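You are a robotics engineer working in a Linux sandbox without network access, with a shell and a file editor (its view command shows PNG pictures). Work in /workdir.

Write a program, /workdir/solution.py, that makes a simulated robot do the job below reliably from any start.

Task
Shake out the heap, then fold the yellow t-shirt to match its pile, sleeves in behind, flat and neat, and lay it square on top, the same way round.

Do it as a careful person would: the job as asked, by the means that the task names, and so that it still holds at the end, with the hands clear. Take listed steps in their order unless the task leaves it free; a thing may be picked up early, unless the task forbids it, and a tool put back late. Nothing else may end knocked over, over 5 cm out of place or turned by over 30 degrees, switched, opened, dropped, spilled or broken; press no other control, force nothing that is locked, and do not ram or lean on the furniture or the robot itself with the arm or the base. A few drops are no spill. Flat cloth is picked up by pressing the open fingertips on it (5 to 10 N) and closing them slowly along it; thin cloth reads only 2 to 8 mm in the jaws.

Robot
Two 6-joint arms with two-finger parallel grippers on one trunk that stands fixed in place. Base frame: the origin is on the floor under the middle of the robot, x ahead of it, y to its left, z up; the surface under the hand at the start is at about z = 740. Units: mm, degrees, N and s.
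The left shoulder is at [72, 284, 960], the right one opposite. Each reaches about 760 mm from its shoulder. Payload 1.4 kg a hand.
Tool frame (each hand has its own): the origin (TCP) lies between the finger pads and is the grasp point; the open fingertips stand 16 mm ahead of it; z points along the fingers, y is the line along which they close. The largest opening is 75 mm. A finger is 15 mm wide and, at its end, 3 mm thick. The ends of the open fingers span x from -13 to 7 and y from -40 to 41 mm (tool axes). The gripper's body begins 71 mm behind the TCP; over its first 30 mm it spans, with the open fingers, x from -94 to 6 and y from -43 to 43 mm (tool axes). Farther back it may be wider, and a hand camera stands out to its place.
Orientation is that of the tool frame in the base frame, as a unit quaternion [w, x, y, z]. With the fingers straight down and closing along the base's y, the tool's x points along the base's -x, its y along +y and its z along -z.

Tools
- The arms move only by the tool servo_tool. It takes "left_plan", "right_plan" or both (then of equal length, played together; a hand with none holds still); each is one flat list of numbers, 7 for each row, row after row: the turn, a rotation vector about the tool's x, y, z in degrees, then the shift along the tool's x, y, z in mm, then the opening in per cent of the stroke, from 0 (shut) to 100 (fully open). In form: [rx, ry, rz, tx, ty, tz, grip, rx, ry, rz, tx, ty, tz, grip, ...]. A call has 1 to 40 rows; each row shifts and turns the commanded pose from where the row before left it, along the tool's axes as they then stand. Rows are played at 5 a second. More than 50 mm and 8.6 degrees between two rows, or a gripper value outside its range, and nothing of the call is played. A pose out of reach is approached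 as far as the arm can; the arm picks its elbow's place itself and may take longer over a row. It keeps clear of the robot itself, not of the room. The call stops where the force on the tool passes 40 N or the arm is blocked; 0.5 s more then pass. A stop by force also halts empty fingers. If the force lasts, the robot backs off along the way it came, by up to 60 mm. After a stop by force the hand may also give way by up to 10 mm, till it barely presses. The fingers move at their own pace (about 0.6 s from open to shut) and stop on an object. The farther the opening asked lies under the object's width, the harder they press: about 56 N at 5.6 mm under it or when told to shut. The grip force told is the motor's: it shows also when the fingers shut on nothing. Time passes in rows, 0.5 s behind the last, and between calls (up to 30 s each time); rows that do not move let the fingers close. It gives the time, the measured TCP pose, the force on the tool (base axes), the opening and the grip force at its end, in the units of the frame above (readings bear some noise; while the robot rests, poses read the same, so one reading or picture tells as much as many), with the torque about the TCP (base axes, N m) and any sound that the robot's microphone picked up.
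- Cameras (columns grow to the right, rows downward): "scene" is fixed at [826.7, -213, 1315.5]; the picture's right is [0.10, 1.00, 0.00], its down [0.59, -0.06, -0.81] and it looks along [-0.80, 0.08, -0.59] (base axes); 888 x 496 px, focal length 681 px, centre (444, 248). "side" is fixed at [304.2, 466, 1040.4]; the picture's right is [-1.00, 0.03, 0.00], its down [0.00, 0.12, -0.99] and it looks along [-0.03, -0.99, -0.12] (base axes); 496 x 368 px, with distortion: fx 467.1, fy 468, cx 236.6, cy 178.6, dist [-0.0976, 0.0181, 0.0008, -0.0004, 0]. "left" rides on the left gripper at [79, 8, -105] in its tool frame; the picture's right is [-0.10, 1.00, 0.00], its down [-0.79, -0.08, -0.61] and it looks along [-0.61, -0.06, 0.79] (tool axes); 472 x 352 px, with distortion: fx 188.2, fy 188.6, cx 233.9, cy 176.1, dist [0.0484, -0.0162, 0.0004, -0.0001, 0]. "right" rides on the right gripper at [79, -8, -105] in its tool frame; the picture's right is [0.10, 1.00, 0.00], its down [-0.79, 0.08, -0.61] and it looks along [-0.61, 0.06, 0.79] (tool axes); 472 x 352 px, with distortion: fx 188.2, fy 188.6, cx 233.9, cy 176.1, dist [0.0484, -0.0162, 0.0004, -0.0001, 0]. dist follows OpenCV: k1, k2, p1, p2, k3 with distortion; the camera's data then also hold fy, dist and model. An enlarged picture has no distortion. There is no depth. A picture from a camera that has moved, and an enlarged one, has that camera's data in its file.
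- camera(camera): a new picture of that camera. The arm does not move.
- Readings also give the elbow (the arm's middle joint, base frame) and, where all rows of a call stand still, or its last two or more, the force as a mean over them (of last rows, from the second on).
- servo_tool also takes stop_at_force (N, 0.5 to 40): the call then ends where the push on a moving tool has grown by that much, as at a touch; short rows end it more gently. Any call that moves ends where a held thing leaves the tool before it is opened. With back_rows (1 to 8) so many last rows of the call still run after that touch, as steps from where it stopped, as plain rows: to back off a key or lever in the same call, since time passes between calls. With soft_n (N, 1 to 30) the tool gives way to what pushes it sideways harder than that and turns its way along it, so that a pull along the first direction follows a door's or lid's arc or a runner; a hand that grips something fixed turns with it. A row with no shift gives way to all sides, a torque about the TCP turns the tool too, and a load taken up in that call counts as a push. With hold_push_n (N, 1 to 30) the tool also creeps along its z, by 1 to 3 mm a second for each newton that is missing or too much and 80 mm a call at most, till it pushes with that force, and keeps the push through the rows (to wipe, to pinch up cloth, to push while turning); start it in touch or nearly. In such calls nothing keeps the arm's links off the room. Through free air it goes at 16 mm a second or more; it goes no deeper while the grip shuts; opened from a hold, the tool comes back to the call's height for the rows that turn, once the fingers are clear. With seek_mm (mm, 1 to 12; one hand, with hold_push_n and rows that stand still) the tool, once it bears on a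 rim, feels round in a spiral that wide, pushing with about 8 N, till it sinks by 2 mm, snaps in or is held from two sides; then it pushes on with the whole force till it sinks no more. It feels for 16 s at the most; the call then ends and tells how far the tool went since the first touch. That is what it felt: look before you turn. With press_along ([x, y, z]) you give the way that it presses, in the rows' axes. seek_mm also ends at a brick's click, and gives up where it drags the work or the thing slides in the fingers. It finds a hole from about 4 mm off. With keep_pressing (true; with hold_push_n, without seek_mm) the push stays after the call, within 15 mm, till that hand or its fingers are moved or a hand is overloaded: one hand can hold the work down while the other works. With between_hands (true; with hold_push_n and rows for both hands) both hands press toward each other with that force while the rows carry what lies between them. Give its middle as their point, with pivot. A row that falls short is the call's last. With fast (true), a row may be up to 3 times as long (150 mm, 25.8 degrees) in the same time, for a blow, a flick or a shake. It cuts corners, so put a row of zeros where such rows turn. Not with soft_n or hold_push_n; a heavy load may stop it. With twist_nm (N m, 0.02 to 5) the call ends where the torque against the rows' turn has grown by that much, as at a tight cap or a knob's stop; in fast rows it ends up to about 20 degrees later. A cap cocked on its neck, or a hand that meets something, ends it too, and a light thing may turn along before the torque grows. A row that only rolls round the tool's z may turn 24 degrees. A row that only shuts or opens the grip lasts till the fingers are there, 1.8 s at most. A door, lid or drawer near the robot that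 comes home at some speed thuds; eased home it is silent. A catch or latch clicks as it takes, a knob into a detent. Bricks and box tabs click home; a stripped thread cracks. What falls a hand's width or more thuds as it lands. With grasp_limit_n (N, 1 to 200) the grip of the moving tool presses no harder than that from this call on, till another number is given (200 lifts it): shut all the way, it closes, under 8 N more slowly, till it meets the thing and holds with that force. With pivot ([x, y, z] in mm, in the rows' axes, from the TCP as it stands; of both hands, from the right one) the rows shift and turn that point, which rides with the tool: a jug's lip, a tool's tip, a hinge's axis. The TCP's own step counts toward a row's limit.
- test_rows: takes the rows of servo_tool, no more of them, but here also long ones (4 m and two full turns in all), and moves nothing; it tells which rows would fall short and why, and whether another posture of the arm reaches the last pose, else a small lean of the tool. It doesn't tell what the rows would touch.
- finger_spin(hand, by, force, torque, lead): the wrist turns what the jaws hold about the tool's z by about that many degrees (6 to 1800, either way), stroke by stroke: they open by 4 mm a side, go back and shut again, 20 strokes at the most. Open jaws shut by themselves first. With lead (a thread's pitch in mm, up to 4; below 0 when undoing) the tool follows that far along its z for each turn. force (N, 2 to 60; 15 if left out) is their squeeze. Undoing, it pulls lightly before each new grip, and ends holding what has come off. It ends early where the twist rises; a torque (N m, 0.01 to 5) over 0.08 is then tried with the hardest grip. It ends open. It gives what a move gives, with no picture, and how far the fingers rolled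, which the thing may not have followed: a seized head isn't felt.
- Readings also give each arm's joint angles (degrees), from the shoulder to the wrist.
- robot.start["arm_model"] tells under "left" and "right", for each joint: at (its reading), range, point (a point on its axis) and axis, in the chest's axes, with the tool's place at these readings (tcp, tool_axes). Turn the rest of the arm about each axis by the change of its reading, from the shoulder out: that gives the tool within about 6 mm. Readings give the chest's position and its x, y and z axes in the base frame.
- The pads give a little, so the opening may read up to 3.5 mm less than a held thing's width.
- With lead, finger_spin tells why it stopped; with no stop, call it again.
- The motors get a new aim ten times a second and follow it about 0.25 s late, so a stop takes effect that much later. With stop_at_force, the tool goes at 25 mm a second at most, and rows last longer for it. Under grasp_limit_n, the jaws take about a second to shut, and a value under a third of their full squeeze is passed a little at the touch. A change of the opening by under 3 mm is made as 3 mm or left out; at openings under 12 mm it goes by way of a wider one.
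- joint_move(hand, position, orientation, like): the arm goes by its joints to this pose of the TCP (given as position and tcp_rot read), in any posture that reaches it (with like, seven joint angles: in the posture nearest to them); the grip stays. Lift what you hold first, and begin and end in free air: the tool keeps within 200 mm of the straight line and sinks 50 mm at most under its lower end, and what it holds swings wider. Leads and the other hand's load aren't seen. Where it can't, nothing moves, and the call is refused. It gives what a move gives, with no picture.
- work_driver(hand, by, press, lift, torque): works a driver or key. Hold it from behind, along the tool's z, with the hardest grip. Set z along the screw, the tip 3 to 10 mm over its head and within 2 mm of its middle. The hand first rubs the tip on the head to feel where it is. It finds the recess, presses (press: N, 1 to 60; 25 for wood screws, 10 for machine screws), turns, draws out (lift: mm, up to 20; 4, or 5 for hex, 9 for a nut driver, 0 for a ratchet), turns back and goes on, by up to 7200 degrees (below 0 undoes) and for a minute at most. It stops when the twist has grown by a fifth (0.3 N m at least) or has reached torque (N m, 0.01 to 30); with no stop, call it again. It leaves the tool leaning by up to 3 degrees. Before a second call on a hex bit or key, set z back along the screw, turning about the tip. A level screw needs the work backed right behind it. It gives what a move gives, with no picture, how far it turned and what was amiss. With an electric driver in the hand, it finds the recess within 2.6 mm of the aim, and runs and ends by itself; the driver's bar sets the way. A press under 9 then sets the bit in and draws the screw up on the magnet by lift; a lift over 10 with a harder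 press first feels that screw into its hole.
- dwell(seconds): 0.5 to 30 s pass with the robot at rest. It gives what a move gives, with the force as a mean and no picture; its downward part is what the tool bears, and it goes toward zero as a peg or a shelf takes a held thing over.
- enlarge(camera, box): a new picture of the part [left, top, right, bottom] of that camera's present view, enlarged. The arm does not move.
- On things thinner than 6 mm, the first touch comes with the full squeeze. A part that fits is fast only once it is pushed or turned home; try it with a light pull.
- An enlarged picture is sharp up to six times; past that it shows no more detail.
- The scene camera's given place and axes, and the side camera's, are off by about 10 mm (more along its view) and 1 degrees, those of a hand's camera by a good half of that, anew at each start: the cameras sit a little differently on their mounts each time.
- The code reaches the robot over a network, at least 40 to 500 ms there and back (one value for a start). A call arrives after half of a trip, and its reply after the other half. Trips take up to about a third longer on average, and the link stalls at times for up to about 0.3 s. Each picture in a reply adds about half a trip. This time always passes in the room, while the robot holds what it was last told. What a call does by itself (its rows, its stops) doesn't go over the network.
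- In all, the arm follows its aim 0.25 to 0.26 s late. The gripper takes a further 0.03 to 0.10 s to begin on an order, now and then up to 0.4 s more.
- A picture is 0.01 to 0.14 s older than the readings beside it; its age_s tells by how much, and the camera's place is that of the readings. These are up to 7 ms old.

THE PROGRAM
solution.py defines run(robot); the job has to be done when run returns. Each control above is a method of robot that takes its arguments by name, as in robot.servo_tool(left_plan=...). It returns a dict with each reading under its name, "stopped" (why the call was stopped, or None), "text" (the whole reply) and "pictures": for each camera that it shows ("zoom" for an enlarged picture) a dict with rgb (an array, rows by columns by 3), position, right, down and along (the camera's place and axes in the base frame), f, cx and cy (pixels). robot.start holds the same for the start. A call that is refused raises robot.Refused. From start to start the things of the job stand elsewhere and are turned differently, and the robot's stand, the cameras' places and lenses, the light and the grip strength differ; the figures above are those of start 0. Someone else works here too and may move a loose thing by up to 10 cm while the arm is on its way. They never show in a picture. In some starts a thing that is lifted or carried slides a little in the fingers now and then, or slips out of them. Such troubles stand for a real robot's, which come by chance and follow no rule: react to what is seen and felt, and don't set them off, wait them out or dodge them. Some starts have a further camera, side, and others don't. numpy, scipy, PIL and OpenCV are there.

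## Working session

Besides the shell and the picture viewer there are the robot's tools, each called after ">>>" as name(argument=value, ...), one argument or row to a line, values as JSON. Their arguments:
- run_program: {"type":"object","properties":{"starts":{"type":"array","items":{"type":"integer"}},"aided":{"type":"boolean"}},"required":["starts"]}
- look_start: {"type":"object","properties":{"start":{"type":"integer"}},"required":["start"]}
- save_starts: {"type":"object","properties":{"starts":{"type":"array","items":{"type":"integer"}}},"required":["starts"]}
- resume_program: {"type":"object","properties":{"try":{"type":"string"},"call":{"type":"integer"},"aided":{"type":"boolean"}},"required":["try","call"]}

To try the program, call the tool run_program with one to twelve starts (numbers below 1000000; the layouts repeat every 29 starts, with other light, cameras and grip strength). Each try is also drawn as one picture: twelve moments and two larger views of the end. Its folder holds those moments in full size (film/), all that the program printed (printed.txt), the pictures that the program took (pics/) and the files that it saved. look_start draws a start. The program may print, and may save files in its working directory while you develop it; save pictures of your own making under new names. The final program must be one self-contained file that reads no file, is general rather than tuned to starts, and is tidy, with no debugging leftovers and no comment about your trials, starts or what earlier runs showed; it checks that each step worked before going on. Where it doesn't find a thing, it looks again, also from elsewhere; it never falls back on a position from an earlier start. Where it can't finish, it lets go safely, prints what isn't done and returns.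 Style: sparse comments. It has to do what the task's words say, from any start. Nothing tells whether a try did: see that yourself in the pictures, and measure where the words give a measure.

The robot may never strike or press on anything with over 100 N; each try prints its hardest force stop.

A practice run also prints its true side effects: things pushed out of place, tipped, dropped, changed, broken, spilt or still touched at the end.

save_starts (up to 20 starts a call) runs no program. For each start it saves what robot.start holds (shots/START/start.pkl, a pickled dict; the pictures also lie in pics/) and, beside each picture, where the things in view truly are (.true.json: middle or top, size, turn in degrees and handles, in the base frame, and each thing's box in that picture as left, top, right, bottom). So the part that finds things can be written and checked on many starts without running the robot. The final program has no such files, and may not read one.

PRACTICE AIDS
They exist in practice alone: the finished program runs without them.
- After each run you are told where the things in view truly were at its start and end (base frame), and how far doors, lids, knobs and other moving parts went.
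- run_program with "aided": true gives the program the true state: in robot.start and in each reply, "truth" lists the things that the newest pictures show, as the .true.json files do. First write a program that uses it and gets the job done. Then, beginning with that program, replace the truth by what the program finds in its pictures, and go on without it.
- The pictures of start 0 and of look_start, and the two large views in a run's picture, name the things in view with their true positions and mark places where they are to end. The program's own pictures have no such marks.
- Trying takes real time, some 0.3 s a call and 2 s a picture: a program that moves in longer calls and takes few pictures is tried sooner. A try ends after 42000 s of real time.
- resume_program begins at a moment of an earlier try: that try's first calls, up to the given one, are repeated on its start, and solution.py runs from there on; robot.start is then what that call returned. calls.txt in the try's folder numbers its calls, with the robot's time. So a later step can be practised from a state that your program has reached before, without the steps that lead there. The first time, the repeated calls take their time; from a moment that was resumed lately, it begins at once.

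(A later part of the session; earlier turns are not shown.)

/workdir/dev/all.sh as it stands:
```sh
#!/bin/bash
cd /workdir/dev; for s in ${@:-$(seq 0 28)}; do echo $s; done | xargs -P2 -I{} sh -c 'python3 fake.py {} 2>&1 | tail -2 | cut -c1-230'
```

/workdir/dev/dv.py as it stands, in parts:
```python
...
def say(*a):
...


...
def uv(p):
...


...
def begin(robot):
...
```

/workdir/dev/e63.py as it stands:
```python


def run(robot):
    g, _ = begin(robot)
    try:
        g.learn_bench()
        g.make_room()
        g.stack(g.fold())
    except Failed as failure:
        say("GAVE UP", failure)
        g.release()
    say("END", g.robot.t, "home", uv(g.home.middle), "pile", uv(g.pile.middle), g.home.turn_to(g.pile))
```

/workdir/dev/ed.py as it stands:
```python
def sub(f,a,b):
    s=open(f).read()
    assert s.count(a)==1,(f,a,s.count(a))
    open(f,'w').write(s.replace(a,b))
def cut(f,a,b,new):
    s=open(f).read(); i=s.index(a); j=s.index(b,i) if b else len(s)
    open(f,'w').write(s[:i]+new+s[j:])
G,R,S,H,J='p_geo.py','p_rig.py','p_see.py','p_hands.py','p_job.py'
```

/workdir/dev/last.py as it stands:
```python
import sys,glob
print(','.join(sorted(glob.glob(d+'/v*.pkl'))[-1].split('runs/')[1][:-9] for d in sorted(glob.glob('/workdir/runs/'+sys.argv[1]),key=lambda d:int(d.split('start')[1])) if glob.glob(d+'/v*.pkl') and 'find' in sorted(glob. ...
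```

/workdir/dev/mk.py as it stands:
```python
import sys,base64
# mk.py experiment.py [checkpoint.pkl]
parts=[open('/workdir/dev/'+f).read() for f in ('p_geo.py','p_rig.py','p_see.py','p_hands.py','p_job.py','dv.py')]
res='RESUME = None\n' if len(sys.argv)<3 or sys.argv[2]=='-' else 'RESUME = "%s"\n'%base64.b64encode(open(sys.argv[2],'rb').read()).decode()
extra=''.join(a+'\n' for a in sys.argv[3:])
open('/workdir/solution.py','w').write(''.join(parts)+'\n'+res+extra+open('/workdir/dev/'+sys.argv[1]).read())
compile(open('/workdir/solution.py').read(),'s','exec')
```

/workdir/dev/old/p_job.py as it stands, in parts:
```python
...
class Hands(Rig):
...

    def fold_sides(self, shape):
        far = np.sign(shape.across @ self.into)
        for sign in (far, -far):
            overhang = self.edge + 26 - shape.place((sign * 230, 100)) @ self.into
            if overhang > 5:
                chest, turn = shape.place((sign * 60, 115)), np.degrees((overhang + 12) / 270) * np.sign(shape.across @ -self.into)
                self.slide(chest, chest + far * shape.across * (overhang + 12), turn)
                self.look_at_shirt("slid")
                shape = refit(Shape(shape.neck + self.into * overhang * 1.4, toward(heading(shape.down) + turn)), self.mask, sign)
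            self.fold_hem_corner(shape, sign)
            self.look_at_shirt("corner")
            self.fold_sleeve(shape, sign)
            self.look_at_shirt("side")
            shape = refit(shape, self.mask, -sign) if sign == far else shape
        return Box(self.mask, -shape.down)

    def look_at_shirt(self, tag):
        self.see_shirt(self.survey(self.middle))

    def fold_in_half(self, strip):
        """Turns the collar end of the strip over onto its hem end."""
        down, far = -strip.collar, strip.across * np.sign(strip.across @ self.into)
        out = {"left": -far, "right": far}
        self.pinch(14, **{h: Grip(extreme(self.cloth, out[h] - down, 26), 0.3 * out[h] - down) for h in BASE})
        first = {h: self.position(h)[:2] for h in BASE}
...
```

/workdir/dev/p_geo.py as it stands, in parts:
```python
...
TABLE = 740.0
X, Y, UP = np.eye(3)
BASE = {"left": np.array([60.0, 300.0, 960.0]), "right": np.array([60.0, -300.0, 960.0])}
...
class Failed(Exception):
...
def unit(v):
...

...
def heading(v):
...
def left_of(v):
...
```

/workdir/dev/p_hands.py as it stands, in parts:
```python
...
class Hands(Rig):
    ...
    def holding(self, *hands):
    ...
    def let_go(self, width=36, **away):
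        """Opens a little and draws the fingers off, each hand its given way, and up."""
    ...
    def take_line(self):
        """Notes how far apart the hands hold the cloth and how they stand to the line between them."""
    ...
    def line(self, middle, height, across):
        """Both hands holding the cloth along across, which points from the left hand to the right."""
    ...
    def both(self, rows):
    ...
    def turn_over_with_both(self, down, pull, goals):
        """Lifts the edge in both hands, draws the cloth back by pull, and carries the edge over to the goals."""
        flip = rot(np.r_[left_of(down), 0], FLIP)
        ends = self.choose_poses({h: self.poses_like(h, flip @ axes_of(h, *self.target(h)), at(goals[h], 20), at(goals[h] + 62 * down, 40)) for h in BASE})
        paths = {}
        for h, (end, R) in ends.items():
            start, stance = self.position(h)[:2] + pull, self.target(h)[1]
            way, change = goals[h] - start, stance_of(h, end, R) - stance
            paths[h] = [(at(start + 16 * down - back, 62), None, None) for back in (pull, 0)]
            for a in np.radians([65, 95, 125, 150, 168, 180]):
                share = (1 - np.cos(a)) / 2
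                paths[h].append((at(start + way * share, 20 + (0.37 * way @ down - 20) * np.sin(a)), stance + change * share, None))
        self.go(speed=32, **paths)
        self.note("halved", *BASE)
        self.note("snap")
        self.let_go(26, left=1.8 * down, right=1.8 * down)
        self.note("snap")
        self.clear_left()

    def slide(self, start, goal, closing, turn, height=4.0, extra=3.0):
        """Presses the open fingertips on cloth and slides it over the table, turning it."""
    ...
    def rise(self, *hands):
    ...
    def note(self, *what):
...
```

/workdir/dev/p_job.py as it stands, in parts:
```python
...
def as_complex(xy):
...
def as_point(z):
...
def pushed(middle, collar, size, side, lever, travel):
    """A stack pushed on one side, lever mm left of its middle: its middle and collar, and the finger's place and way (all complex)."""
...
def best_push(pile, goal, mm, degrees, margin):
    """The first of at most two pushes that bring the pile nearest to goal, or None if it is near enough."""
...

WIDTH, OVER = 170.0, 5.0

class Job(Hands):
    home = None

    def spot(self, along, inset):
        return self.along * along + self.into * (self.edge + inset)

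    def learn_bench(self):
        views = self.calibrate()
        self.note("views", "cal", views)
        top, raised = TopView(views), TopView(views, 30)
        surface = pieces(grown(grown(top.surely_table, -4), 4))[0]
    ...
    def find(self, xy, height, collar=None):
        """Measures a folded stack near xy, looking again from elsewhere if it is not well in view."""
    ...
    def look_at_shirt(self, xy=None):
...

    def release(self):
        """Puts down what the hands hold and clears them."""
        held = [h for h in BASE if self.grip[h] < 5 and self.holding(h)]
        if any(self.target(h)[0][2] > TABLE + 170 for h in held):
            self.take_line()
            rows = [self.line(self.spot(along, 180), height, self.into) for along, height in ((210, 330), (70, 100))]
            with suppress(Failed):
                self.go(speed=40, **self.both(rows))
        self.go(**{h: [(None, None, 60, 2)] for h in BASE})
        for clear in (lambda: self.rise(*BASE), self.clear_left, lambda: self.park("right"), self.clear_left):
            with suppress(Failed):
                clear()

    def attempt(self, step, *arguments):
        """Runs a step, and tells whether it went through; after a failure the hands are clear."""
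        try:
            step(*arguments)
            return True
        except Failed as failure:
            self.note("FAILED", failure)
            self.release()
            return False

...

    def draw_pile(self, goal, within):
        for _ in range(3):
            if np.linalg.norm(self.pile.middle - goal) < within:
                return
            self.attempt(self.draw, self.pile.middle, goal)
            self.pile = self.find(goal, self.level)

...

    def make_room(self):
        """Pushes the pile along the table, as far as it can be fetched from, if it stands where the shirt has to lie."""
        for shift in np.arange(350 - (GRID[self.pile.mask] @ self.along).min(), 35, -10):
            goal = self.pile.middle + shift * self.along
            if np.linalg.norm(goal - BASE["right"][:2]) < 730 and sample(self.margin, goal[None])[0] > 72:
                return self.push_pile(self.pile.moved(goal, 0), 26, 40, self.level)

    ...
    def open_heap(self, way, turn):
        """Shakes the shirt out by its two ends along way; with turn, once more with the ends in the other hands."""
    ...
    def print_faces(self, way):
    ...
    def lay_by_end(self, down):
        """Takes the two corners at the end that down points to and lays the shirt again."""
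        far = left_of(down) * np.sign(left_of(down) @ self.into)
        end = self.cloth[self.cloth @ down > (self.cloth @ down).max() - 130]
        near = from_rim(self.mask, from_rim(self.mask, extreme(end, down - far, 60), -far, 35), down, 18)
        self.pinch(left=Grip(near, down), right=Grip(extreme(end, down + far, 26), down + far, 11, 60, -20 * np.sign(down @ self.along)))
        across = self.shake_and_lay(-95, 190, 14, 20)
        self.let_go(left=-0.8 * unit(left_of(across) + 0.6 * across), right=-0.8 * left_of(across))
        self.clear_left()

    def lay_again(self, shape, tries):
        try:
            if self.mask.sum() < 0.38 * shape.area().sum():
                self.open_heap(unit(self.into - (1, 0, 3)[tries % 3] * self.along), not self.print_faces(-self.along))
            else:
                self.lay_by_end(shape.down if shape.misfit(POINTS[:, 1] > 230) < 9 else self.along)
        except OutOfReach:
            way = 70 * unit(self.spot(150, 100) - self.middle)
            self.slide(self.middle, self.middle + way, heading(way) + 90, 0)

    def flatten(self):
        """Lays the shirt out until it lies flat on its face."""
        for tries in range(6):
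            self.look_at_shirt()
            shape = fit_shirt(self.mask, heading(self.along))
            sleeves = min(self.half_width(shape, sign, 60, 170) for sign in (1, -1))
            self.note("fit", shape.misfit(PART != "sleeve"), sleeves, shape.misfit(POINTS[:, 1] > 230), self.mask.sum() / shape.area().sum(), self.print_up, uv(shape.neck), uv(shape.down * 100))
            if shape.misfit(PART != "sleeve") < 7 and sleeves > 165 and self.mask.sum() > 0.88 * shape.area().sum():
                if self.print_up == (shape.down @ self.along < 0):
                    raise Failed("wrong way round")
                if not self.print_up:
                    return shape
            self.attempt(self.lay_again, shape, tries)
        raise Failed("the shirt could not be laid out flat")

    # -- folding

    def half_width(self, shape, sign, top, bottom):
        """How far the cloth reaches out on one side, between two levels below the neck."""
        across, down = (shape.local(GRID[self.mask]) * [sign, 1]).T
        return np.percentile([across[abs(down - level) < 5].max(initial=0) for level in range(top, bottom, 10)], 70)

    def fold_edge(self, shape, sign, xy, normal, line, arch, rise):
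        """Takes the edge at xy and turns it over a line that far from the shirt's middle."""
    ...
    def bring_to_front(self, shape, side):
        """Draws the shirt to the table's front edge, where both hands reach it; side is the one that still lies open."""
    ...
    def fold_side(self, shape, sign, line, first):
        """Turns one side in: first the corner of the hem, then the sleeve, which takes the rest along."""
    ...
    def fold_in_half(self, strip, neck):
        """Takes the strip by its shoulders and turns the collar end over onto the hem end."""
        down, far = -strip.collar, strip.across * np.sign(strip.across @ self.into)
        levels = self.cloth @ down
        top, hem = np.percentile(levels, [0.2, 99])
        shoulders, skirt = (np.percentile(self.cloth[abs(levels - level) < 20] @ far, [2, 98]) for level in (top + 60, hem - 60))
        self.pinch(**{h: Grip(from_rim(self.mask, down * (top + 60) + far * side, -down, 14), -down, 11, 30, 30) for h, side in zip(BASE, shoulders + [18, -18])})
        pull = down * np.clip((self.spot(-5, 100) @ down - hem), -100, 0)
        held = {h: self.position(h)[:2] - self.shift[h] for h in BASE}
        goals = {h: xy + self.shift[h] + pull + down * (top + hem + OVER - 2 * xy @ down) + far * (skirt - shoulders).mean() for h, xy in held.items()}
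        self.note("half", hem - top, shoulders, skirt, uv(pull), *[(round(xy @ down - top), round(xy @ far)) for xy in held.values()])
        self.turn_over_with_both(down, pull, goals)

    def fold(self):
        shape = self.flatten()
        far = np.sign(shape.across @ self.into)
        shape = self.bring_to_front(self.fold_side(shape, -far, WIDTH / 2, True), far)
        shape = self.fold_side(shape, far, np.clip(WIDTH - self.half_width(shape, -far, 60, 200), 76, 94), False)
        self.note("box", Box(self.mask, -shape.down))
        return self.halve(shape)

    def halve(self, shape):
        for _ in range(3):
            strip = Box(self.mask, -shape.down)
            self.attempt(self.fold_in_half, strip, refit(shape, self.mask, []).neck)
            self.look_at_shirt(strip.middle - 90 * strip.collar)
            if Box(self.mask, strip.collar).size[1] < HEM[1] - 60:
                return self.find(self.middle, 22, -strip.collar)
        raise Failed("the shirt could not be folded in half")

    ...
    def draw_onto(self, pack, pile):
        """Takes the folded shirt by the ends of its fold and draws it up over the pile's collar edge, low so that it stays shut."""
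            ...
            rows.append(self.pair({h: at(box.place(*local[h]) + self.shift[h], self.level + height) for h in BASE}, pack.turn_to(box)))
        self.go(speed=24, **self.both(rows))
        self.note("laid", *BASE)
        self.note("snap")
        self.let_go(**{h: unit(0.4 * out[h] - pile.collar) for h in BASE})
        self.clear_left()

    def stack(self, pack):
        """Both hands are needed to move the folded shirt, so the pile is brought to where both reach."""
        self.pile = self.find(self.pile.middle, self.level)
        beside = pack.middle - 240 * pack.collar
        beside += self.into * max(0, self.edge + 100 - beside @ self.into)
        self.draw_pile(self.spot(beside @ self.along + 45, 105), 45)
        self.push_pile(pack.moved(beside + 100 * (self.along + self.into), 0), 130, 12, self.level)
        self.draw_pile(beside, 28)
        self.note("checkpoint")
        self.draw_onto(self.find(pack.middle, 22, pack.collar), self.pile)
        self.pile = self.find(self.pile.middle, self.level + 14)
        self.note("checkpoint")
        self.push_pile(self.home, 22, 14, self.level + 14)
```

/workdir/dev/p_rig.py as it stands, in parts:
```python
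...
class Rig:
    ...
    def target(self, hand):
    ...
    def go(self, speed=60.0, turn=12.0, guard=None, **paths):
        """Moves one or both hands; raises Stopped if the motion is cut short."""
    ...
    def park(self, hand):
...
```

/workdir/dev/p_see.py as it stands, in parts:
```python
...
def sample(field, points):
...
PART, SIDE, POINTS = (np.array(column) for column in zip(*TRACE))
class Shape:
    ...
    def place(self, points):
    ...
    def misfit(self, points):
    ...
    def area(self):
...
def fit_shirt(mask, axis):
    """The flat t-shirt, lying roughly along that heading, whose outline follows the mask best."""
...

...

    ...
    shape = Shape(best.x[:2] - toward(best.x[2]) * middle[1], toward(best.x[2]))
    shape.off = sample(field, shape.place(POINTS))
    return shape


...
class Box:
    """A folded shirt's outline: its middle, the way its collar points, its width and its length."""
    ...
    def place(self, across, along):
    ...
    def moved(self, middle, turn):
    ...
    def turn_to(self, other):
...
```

>>> resume_program(
  try="058_start8",
  call=196,
  aided=true,
)

```text
start 8: the program ran to its end; ended at 310 s after 22 calls; force stops 0; side effects: none; picture: runs/063_start8/film.png
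truly, at the start (base frame, mm): yellow t-shirt middle [434.0, -209.0, 773.0], its own corners (two of the hem, then the upper outer ends) [[509.0, -264.0, 750.0], [469.0, -190.0, 741.0], [424.0, -107.0, 745.0], [402.0, -300.0, 741.0]], the middle of its top edge [346.0, -178.0, 745.0], 21% lying open; steel pot middle [233.0, -431.0, 768.0], turned 135.0 degrees; brass sieve middle [171.0, -472.0, 764.0], turned 135.0 degrees; splash ring middle [133.0, -532.0, 747.0], turned 135.0 degrees
truly, at the end (base frame, mm): yellow t-shirt middle [412.0, -286.0, 754.0], its own corners (two of the hem, then the upper outer ends) [[382.0, -356.0, 755.0], [342.0, -330.0, 746.0], [443.0, -316.0, 751.0], [414.0, -267.0, 745.0]], the middle of its top edge [376.0, -329.0, 768.0], 30% lying open; steel pot middle [233.0, -431.0, 768.0], turned 135.0 degrees; door middle [511.0, 581.0, 999.0], turned to 0.0 degrees (shut 0.0, open 100.0); brass sieve middle [171.0, -472.0, 764.0], turned 135.0 degrees; door lever middle [715.0, 377.0, 1021.0], turned to -0.0 degrees (shut 0.0, open 40.0); splash ring middle [133.0, -532.0, 747.0], turned 135.0 degrees
truly, parts that move: door turns from 0 (shut) to 100 (open) degrees: 0 at the start, 0 to 0 on the way, 0 at the end; door lever turns from 0 (shut) to 40 (open) degrees: -0 at the start, -0 to -0 on the way, -0 at the end
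```

```bash
cd /workdir/dev && tail -14 ../runs/063_start8/log.txt|cut -c1-140; python3 tp.py $(python3 last.py '063_*') 1 25 150 0.6; python3 sn.py '063_start8/pics/*scene.png' 2 50 200 500 496 1.1; python3 -c "
from PIL import Image
a,b=Image.open('/workdir/v/a.jpg'),Image.open('/workdir/v/b.jpg'); c=Image.new('RGB',(a.width+b.width,max(a.height,b.height))); c.paste(a,(0,0)); c.paste(b,(a.width,0)); c.save('/workdir/v/c.jpg')" > /dev/null; cat > ab.py <<'E'
from PIL import Image
a,b=Image.open('/workdir/v/a.jpg'),Image.open('/workdir/v/b.jpg'); c=Image.new('RGB',(a.width+b.width,max(a.height,b.height))); c.paste(a,(0,0)); c.paste(b,(a.width,0)); c.save('/workdir/v/c.jpg')
E
```

```text
    aim left [-0.  2.] 0.97 [ 5.  1. 10.]
    aim right [ 4. -2.] 0.93 [ 3. -2.  5.]
pressed  #200 t=285.4 l uv [314. 387. 749.] err [ 4.  8. 23.] F [-0. -3. 10.] open 38.8 st [ 31. -10.   1.]
pressed  #200 t=285.4 r uv [320. 519. 748.] err [13.  8. 23.] F [1. 1. 7.] open 46.6 st [ 17. -13.  14.]
closed   #201 t=287.0 l uv [292. 399. 749.] err [ 3. 23. 27.] F [ 1. -0.  2.] open 1.9 st [ 31. -10.   1.]
closed   #201 t=287.0 r uv [309. 537. 746.] err [21.  9. 23.] F [-1. -1.  7.] open 3.1 st [ 17. -13.  14.]
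pinched  #202 t=288.1 l uv [294. 395. 763.] err [0. 7. 4.] F [-1. -1.  0.] open 1.8 st [ 31. -10.   1.]
pinched  #202 t=288.1 r uv [299. 529. 756.] err [-2. -1. -1.] F [-3. -2. -0.] open 3.1 st [ 17. -13.  14.]
    half 380.76 [411. 576.] [410. 577.] [51. -7.] (28, 431) (40, 559)
halved   #203 t=293.0 l uv [ 21. 436. 770.] err [ 3.  5. 10.] F [1. 1. 1.] open 1.8 st [48.  8. -0.]
halved   #203 t=293.0 r uv [ 48. 564. 762.] err [1. 2. 2.] F [-0. -0.  1.] open 3.0 st [32. 16. -0.]
== shirt #214 t=305 real 106 top 785.0 open 0.3
== find #218 t=309 real 110 top 785.0 open 0.3 (508, 531, 78) (515, 523, 81)
    box [ 77. 496.] theta 172 [184. 198.] fill 0.95
2
```

View /workdir/v/c.jpg

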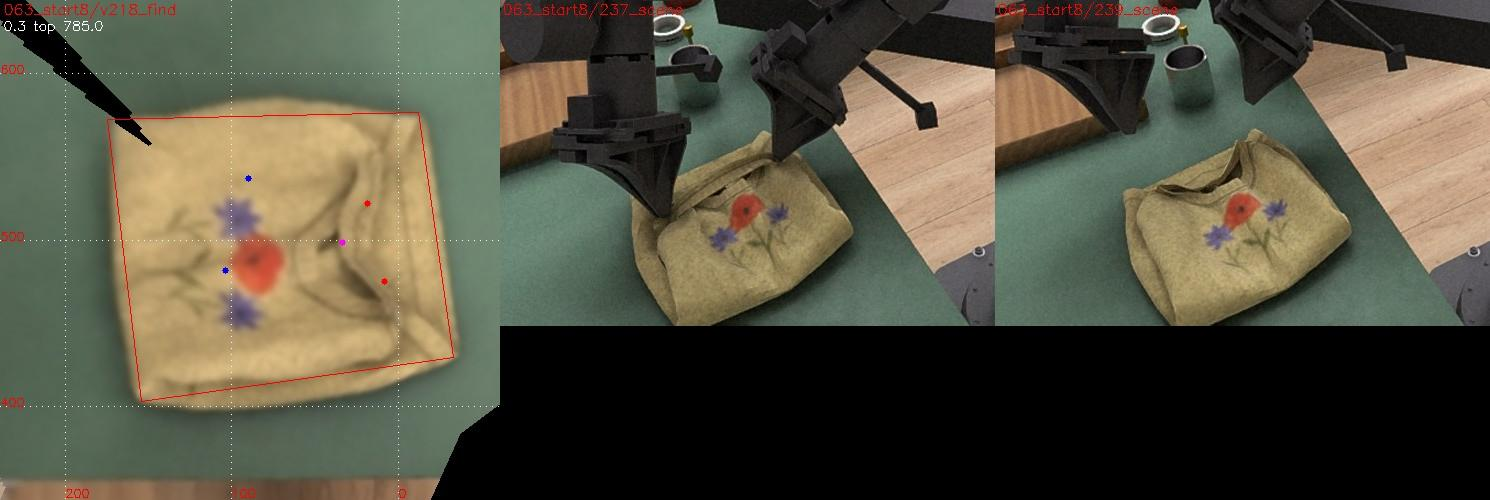

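```bash
cd /workdir/dev && python3 - <<'E'
import glob,re,numpy as np
for f in sorted(glob.glob('/workdir/runs/05[3-8]_start*/log.txt')):
    last=None; acted=False; out=[]
    for l in open(f):
        if l.startswith(('pushed','drawn','on pile')) or 'held at [' in l: acted=True
        if l.startswith('== find'):
            m=re.findall(r'\((-?\d+), (-?\d+), (\d+)\)',l)
            if m:
                p=np.array(m,float).mean(0)
                if last is not None and not acted and np.linalg.norm((p-last)[:2])>6: out.append((l.split()[2],last,p))
                last=p; acted=False
    if out: print(f.split('/')[-2],out)
E
grep -l "not where it was seen" ../runs/0[45]*/log.txt; grep -h FAILED ../runs/05[5-8]*/log.txt | sort | uniq -c | sort -rn | head -20
```

```text
055_start21 [('#313', array([247., 571., 179.]), array([263.5, 603.5, 159.5]))]
055_start6 [('#253', array([255. , 519. , 101.5]), array([267.5, 528.5, 104.5])), ('#277', array([267.5, 528.5, 104.5]), array([246., 605., 112.]))]
     12     FAILED a pose was out of reach
      6     FAILED the arms would come too close
      2     FAILED the fingers did not catch the cloth
      2     FAILED stopped in row 1 (left hand): the held thing left the tool; the commanded pose is now the measured one
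      1     FAILED the shirt is not to be seen
      1     FAILED stopped in row 8 (right hand): the force on the tool passed its limit at 40 N (the readings are from after the stop); the commanded pose is now the measured one
      1     FAILED stopped in row 2 (right hand): the force on the tool passed its limit at 40 N (the readings are from after the stop); the commanded pose is now the measured one
      1     FAILED stopped in row 15 (right hand): the force on the tool passed its limit at 40 N (the readings are from after the stop); the commanded pose is now the measured one
      1     FAILED stopped in row 12 (right hand): the force on the tool passed its limit at 42 N (the readings are from after the stop); the commanded pose is now the measured one
```

```bash
cd /workdir/dev && for s in 5 7 19; do echo "--- $s"; grep -E "FAILED|GAVE|END|fit|!!|stretch|lane" ../runs/058_start$s/log.txt | cut -c1-130; done
```

```text
--- 5
    fit 15.89 90.82 20.0 0.22 True [-16. 522.] [93. 37.]
    stretch 221.66 216.6
    stretch 271.66 264.09
    stretch 321.66 312.11
    stretch 371.66 364.18
    stretch 421.66 406.34
   !! call 66 servo_tool stopped: stopped in row 1 (left hand): the held thing left the tool; the commanded pose is now the measur
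    FAILED stopped in row 1 (left hand): the held thing left the tool; the commanded pose is now the measured one
    fit 13.87 103.89 19.07 0.33 False [258. 916.] [-69. -72.]
    fit 14.11 113.25 19.21 0.37 False [257. 861.] [-74. -68.]
    fit 14.1 108.78 19.19 0.39 False [258. 792.] [-75. -66.]
    fit 14.17 112.02 19.24 0.39 False [261. 722.] [-76. -65.]
    fit 14.44 108.04 19.2 0.39 False [256. 659.] [-72. -70.]
    FAILED the arms would come too close
GAVE UP the shirt could not be laid out flat
END 200.7 home [456. 586.] pile [456. 586.] 0.0
--- 7
    fit 15.95 85.95 20.0 0.22 False [ 36. 426.] [98. 22.]
    stretch 224.12 220.45
    stretch 274.12 273.73
    stretch 324.12 322.49
    stretch 374.12 368.13
    stretch 424.12 410.2
    stretch 474.12 436.62
    lane [ 53. 470.] 345.0 438.62
   !! call 89 left hand out of reach, approached as far as the arm can: row 13 (row 13: the arm would meet the robot's body; short
   !! call 92 left hand out of reach, approached as far as the arm can: row 3 (row 3: the arm would meet the robot's body; short b
    FAILED a pose was out of reach
    fit 11.25 0.0 7.21 0.61 True [-99. 540.] [ 96. -28.]
    stretch 218.37 211.18
    stretch 238.37 226.62
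    stretch 258.37 240.51
    lane [-77. 548.] 455.0 242.51
    fit 9.87 207.92 14.91 0.89 True [237. 668.] [-94. -35.]
    stretch 283.75 276.22
    stretch 303.75 294.77
    stretch 323.75 308.52
    stretch 343.75 317.35
    lane [-77. 548.] 441.45 319.35
    fit 5.9 214.65 4.77 0.96 False [-141.  576.] [100.   1.]
GAVE UP wrong way round
END 181.1 home [482. 630.] pile [482. 630.] 0.0
--- 19
    fit 15.94 86.48 20.0 0.22 False [-63. 473.] [97. 24.]
    stretch 229.9 218.38
    stretch 279.9 274.49
    stretch 329.9 324.3
    stretch 379.9 372.17
    stretch 429.9 416.89
    stretch 479.9 438.56
    lane [ 53. 470.] 345.0 440.56
    FAILED the shirt is not to be seen
GAVE UP the shirt is not to be seen
END 196.8 home [378. 688.] pile [399. 687.] -9.14164352416995
```

```bash
cd /workdir/dev && mkdir -p old/c13 && cp p_*.py old/c13/ && python3 - <<'E'
from ed import *
sub(J,"WIDTH, OVER = 170.0, 5.0","WIDTH, OVER = 170.0, 20.0")
sub(J,"""        goals = {h: xy + self.shift[h] + pull + down * (top + hem + OVER - 2 * xy @ down) + far * (skirt - shoulders).mean() for h, xy in held.items()}
""","""        aside = dict(zip(BASE, (skirt - shoulders).mean() + np.array([-7, 1])))
        goals = {h: xy + self.shift[h] + pull + down * (top + hem + OVER - 2 * xy @ down) + far * aside[h] for h, xy in held.items()}
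""")
cut(J,"    def release(self):","    def attempt(",'''    def release(self):
        """Puts down what the hands hold and clears them."""
        held = [h for h in BASE if self.grip[h] < 5 and self.holding(h) and self.target(h)[0][2] > TABLE + 170]
        with suppress(Failed):
            if held:
                self.put_down(held)
        self.go(**{h: [(None, None, 60, 2)] for h in BASE})
        for clear in (lambda: self.rise(*BASE), self.clear_left, lambda: self.park("right"), self.clear_left):
            with suppress(Failed):
                clear()

    def put_down(self, hands):
        self.take_line()
        for free in set(BASE) - set(hands):
            self.park(free)
            self.apart = 0
        rows = [self.line(self.spot(along, 140), height, self.into) for along, height in ((260, 380), (60, 60))]
        self.go(speed=40, **{h: self.both(rows)[h] for h in hands})

''')
sub(J,"""        self.take_line()
        now = {h: self.target(h)[0] for h in BASE}
""","""        self.take_line()
        now, self.apart = {h: self.target(h)[0] for h in BASE}, max(self.apart, 190)
""")
sub(J,"far = left_of(down) * np.sign(left_of(down) @ self.into)\n        end =","far = left_of(down) * np.sign(left_of(down) @ (self.into - 0.7 * self.along))\n        end =")
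cut(J,"    def lay_again(","    # -- folding",'''    def lay_again(self, shape, tries):
        """Lifts the shirt by the hem if that shows, else by the end that hung lowest, or by two far ends if it lies bunched."""
        levels, crosswise = self.cloth @ self.along, fit_shirt(self.mask, heading(self.into))
        pointed = np.ptp(self.cloth[levels > levels.max() - 90] @ self.into) < 190
        try:
            if shape.flat and self.print_up == (shape.down @ self.along < 0):
                self.open_heap(shape.across * np.sign(shape.across @ self.into), True)
            elif crosswise.flat:
                self.lay_by_end(crosswise.down * np.sign(crosswise.down @ -self.into))
            elif shape.share > 0.38 and shape.misfit(POINTS[:, 1] > 230) < 9:
                self.lay_by_end(shape.down)
            elif shape.share > 0.38 and not pointed and tries % 4 < 3:
                self.lay_by_end(self.along)
            else:
                self.open_heap(unit(self.into - (1, 0.5, 2)[tries % 3] * self.along), shape.share < 0.3 and not self.print_faces(-self.along))
        except OutOfReach:
            way = self.spot(150, 100) - self.middle
            self.slide(self.middle, self.middle + unit(way) * np.clip(np.linalg.norm(way), 50, 150), heading(way) + 90, 0)

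    def flatten(self):
        """Lays the shirt out until it lies flat on its face, with its neck toward the pile."""
        for tries in range(12):
            self.look_at_shirt()
            shape = fit_shirt(self.mask, heading(self.along))
            sleeves = min(self.half_width(shape, sign, 60, 170) for sign in (1, -1))
            self.note("fit", shape.misfit(PART != "sleeve"), sleeves, shape.misfit(POINTS[:, 1] > 230), shape.share, self.print_up, uv(shape.neck), uv(shape.down * 100))
            if shape.flat and sleeves > 165 and not self.print_up and shape.down @ self.along < 0:
                return shape
            self.attempt(self.lay_again, shape, tries)
        raise Failed("the shirt could not be laid out flat")

''')
sub(S,"""    shape.off = sample(field, shape.place(POINTS))
""","""    shape.off, shape.share = sample(field, shape.place(POINTS)), mask.sum() / shape.area().sum()
    shape.flat = shape.misfit(PART != "sleeve") < 7 and shape.share > 0.88
""")
E
grep -h " fit " ../runs/058_start*/log.txt | cut -c1-70 | awk '{print $2,$3,$4,$5,$6}' | paste - - - - | head -20; python3 mk.py e63.py && ./all.sh 0 5 21 8
```

```text
15.97 88.4 20.0 0.22 False	8.99 3.62 3.1 0.69 False	3.0 186.68 2.54 0.98 False	15.96 88.69 20.0 0.22 True
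8.06 0.0 1.7 0.67 False	2.54 215.17 2.37 0.99 False	15.96 87.78 20.0 0.21 False	8.66 174.35 2.13 0.69 False
4.18 179.2 4.51 0.97 False	15.94 86.48 20.0 0.22 False	16.74 58.86 20.0 0.22 True	8.12 0.0 1.7 0.66 False
4.19 185.26 4.46 0.97 False	15.95 83.64 20.0 0.21 False	8.5 182.69 2.2 0.69 False	3.41 178.45 3.17 0.96 False
15.92 91.12 20.0 0.22 True	8.32 173.5 1.85 0.67 False	2.75 186.78 2.15 0.98 False	15.89 90.82 20.0 0.22 True
13.87 103.89 19.07 0.33 False	14.11 113.25 19.21 0.37 False	14.1 108.78 19.19 0.39 False	14.17 112.02 19.24 0.39 False
14.44 108.04 19.2 0.39 False	15.95 86.81 20.0 0.23 False	8.77 170.27 2.52 0.72 False	8.47 162.21 2.28 0.7 False
4.29 201.56 3.52 0.99 False	15.95 85.95 20.0 0.22 False	11.25 0.0 7.21 0.61 True	9.87 207.92 14.91 0.89 True
5.9 214.65 4.77 0.96 False	16.73 55.51 20.0 0.22 True	8.03 164.54 1.65 0.68 False	4.1 214.92 4.4 0.99 False
15.94 86.49 20.0 0.22 False	8.52 182.39 2.24 0.69 False	3.36 180.25 2.09 0.95 False	
start 5 ['END 321.1999999999997 home [456. 605.] pile [445. 605.] 1.7899131774902344'] pushes 4 slides 2
start 0 ['END 349.1999999999996 home [473. 642.] pile [473. 647.] 0.22994613647460938'] pushes 4 slides 1
start 21 ['END 346.39999999999964 home [338. 660.] pile [340. 656.] 0.11154174804690342'] pushes 4 slides 1
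start 8 ['END 307.9999999999997 home [510. 532.] pile [510. 532.] -0.2078399658203125'] pushes 4 slides 1
```

```bash
cd /workdir/dev && python3 - <<'E'
from ed import *
sub(J,"    home = None\n","    home, stacked = None, False\n")
cut(J,"    def draw_pile(","    def make_room(",'''    def find_pile(self, xy, collar):
        self.pile = self.find(xy, self.level + 14, collar) if self.stacked else self.find(xy, self.level)

    def draw_pile(self, goal, within):
        for _ in range(3):
            if np.linalg.norm(self.pile.middle - goal) < within:
                return
            self.attempt(self.draw, self.pile.middle, goal)
            self.find_pile(goal, self.pile.collar)

    def push_pile(self, goal, mm, degrees):
        for _ in range(6):
            push = best_push(self.pile, goal, mm, degrees, self.margin)
            if push is None:
                return
            place = as_complex(self.pile.middle), as_complex(self.pile.collar)
            middle, collar, finger, facing = (as_point(z) for z in pushed(*place, self.home.size, *push[:2], np.linspace(0, push[2], 8)))
            self.note("push", push, uv(middle[-1]), 45 - heading(collar[-1]))
            self.attempt(self.shunt, list(zip(finger, facing)))
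            self.find_pile(middle[-1], collar[-3])

    def put_pile_back(self):
        self.find_pile(self.pile.middle, self.pile.collar)
        self.note("checkpoint")
        self.push_pile(self.home, 22, 14)
        if np.linalg.norm(self.pile.middle - self.home.middle) > 45 or abs(self.pile.turn_to(self.home)) > 27:
            raise Failed("the pile is not back in its place")

''')
sub(J,"self.push_pile(self.pile.moved(goal, 0), 26, 40, self.level)","self.push_pile(self.pile.moved(goal, 0), 26, 40)")
cut(J,"    def fold(self):","    def halve(",'''    def fold_sides(self, shape):
        far = np.sign(shape.across @ self.into)
        shape = self.bring_to_front(self.fold_side(shape, -far, WIDTH / 2, True), far)
        shape = self.fold_side(shape, far, np.clip(WIDTH - self.half_width(shape, -far, 60, 200), 76, 94), False)
        self.note("box", Box(self.mask, -shape.down))
        return shape

    def matches(self, box):
        return box.fill > 0.86 and np.abs(box.size - self.home.size - PLUMP).max() < 30

    def fold(self):
        """Folds the shirt, and begins anew while it does not match the pile."""
        for rounds_left in (2, 1, 0):
            shape = self.flatten()
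            with suppress(Failed):
                shape = self.fold_sides(shape)
                if rounds_left and abs(Box(self.mask, shape.down).size - self.home.size - PLUMP)[0] > 30:
                    continue
                pack = self.halve(shape)
                if not rounds_left or self.matches(pack) and len(pack.red) > 40:
                    return pack
        raise Failed("the shirt could not be folded")

''')
sub(J,"WIDTH, OVER = 170.0, 20.0","WIDTH, OVER, PLUMP = 170.0, 20.0, 12.0")
cut(J,"    def stack(self, pack):",None,'''    def stack(self, pack):
        """Both hands are needed to move the folded shirt, so the pile is brought to where both reach."""
        before = self.pile
        self.find_pile(before.middle, before.collar)
        if np.linalg.norm(self.pile.middle - before.middle) > 30:
            self.home = self.home.moved(self.home.middle + self.pile.middle - before.middle, before.turn_to(self.pile))
        beside = pack.middle - 240 * pack.collar
        beside += self.into * max(0, self.edge + 100 - beside @ self.into)
        self.draw_pile(self.spot(beside @ self.along + 45, 105), 45)
        self.push_pile(pack.moved(beside + 100 * (self.along + self.into), 0), 130, 12)
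        self.draw_pile(beside, 28)
        self.note("checkpoint")
        for _ in range(3):
            pack = self.find(pack.middle, 22, pack.collar)
            if max(pack.size) < 250 and self.attempt(self.draw_onto, pack, self.pile):
                self.stacked = True
                return
        raise Failed("the folded shirt could not be laid on its pile")
''')
open('e63.py','w').write('''

def run(robot):
    g, _ = begin(robot)
    for step in (lambda: (g.learn_bench(), g.make_room(), g.stack(g.fold())), g.put_pile_back):
        try:
            step()
        except Failed as failure:
            say("GAVE UP", failure)
            g.release()
    g.release()
    say("END", g.robot.t, "home", uv(g.home.middle), "pile", uv(g.pile.middle), g.home.turn_to(g.pile), g.home.size, g.pile.size)
''')
E
grep -h -A1 "== find" ../runs/058_start*/log.txt | grep box | awk 'NR%9==1' | head -14; for f in ../runs/058_start*/log.txt; do grep -m1 box $f; done; python3 mk.py e63.py && ./all.sh 0 5 21 8 1 2 19 7
```

```text
    box [466. 646.] theta 92 [165. 198.] fill 0.95
    box [376. 603.] theta 115 [222. 207.] fill 0.92
    box [455. 553.] theta 160 [161. 178.] fill 0.97
    box [433. 588.] theta 90 [164. 194.] fill 0.94
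    box [391. 586.] theta 88 [190. 212.] fill 0.89
    box [402. 649.] theta 168 [167. 181.] fill 0.96
    box [  9. 530.] theta 169 [192. 192.] fill 0.93
    box [352. 576.] theta 103 [199. 204.] fill 0.90
    box [ 10. 499.] theta 175 [175. 187.] fill 0.93
    box [263. 495.] theta 103 [161. 184.] fill 0.96
    box [ 46. 486.] theta 171 [185. 198.] fill 0.95
    box [ 47. 486.] theta 172 [185. 198.] fill 0.95
    box [ 22. 495.] theta 176 [183. 200.] fill 0.93
    box [423. 618.] theta 113 [301. 206.] fill 0.86
    box [466. 646.] theta 92 [165. 198.] fill 0.95
    box [484. 611.] theta 95 [162. 192.] fill 0.94
    box [392. 589.] theta 81 [163. 193.] fill 0.94
    box [378. 688.] theta 72 [164. 194.] fill 0.94
    box [376. 608.] theta 95 [162. 195.] fill 0.94
    box [335. 653.] theta 91 [162. 193.] fill 0.94
    box [510. 550.] theta 86 [161. 192.] fill 0.94
    box [456. 586.] theta 90 [161. 194.] fill 0.94
    box [428. 654.] theta 107 [170. 197.] fill 0.95
    box [482. 630.] theta 117 [162. 188.] fill 0.95
    box [503. 524.] theta 78 [162. 192.] fill 0.94
    box [484. 645.] theta 120 [159. 188.] fill 0.95
start 5 ['END 326.1999999999997 home [456. 605.] pile [445. 605.] 1.7899131774902344 [177. 197.] [167. 190.]'] pushes 4 slides 2
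start 0 ['END 354.1999999999996 home [473. 642.] pile [473. 647.] 0.22994613647460938 [180. 198.] [168. 192.]'] pushes 4 slides 1
start 8 ['END 312.9999999999997 home [510. 532.] pile [510. 532.] -0.2078399658203125 [176. 199.] [169. 191.]'] pushes 4 slides 1
start 21 ['END 351.19999999999965 home [338. 660.] pile [340. 656.] 0.11154174804690342 [170. 197.] [163. 191.]'] pushes 4 slides 1
start 1 ['END 312.3999999999998 home [484. 621.] pile [473. 617.] -1.0121879577636719 [177. 195.] [167. 189.]'] pushes 4 slides 1
start 2 ['END 315.9999999999998 home [377. 622.] pile [366. 609.] -2.456218719482422 [172. 195.] [164. 190.]'] pushes 4 slides 1
start 19 ['END 344.7999999999997 home [378. 697.] pile [369. 692.] 0.083404541015625 [170. 203.] [162. 194.]'] pushes 3 slides 1
start 7 ['END 338.79999999999967 home [476. 634.] pile [469. 633.] 5.519309997558594 [179. 192.] [171. 189.]'] pushes 3 slides 1
```

```bash
cd /workdir/dev && python3 - <<'E'
from ed import *
sub(J,"""            if max(pack.size) < 250 and self.attempt(self.draw_onto, pack, self.pile):
                self.stacked = True
                return
""","""            if max(pack.size) < 250 and np.linalg.norm(pack.middle - self.pile.middle) > 150:
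                self.attempt(self.draw_onto, pack, self.pile)
            if self.stacked:
                return
""")
sub(J,"""        self.go(speed=24, **self.both(rows))
""","""        self.go(speed=24, **self.both(rows))
        self.stacked = True
""")
sub(H,"""        self.note("snap")
        self.let_go(26, left=1.8 * down, right=1.8 * down)
        self.note("snap")
""","""        self.let_go(26, left=1.8 * down, right=1.8 * down)
""")
E
python3 mk.py e63.py && ./all.sh 0 5
```

```text
start 5 ['END 326.1999999999997 home [456. 605.] pile [445. 605.] 1.7899131774902344 [177. 197.] [167. 190.]'] pushes 4 slides 2
start 0 ['END 354.1999999999996 home [473. 642.] pile [473. 647.] 0.22994613647460938 [180. 198.] [168. 192.]'] pushes 4 slides 1
```

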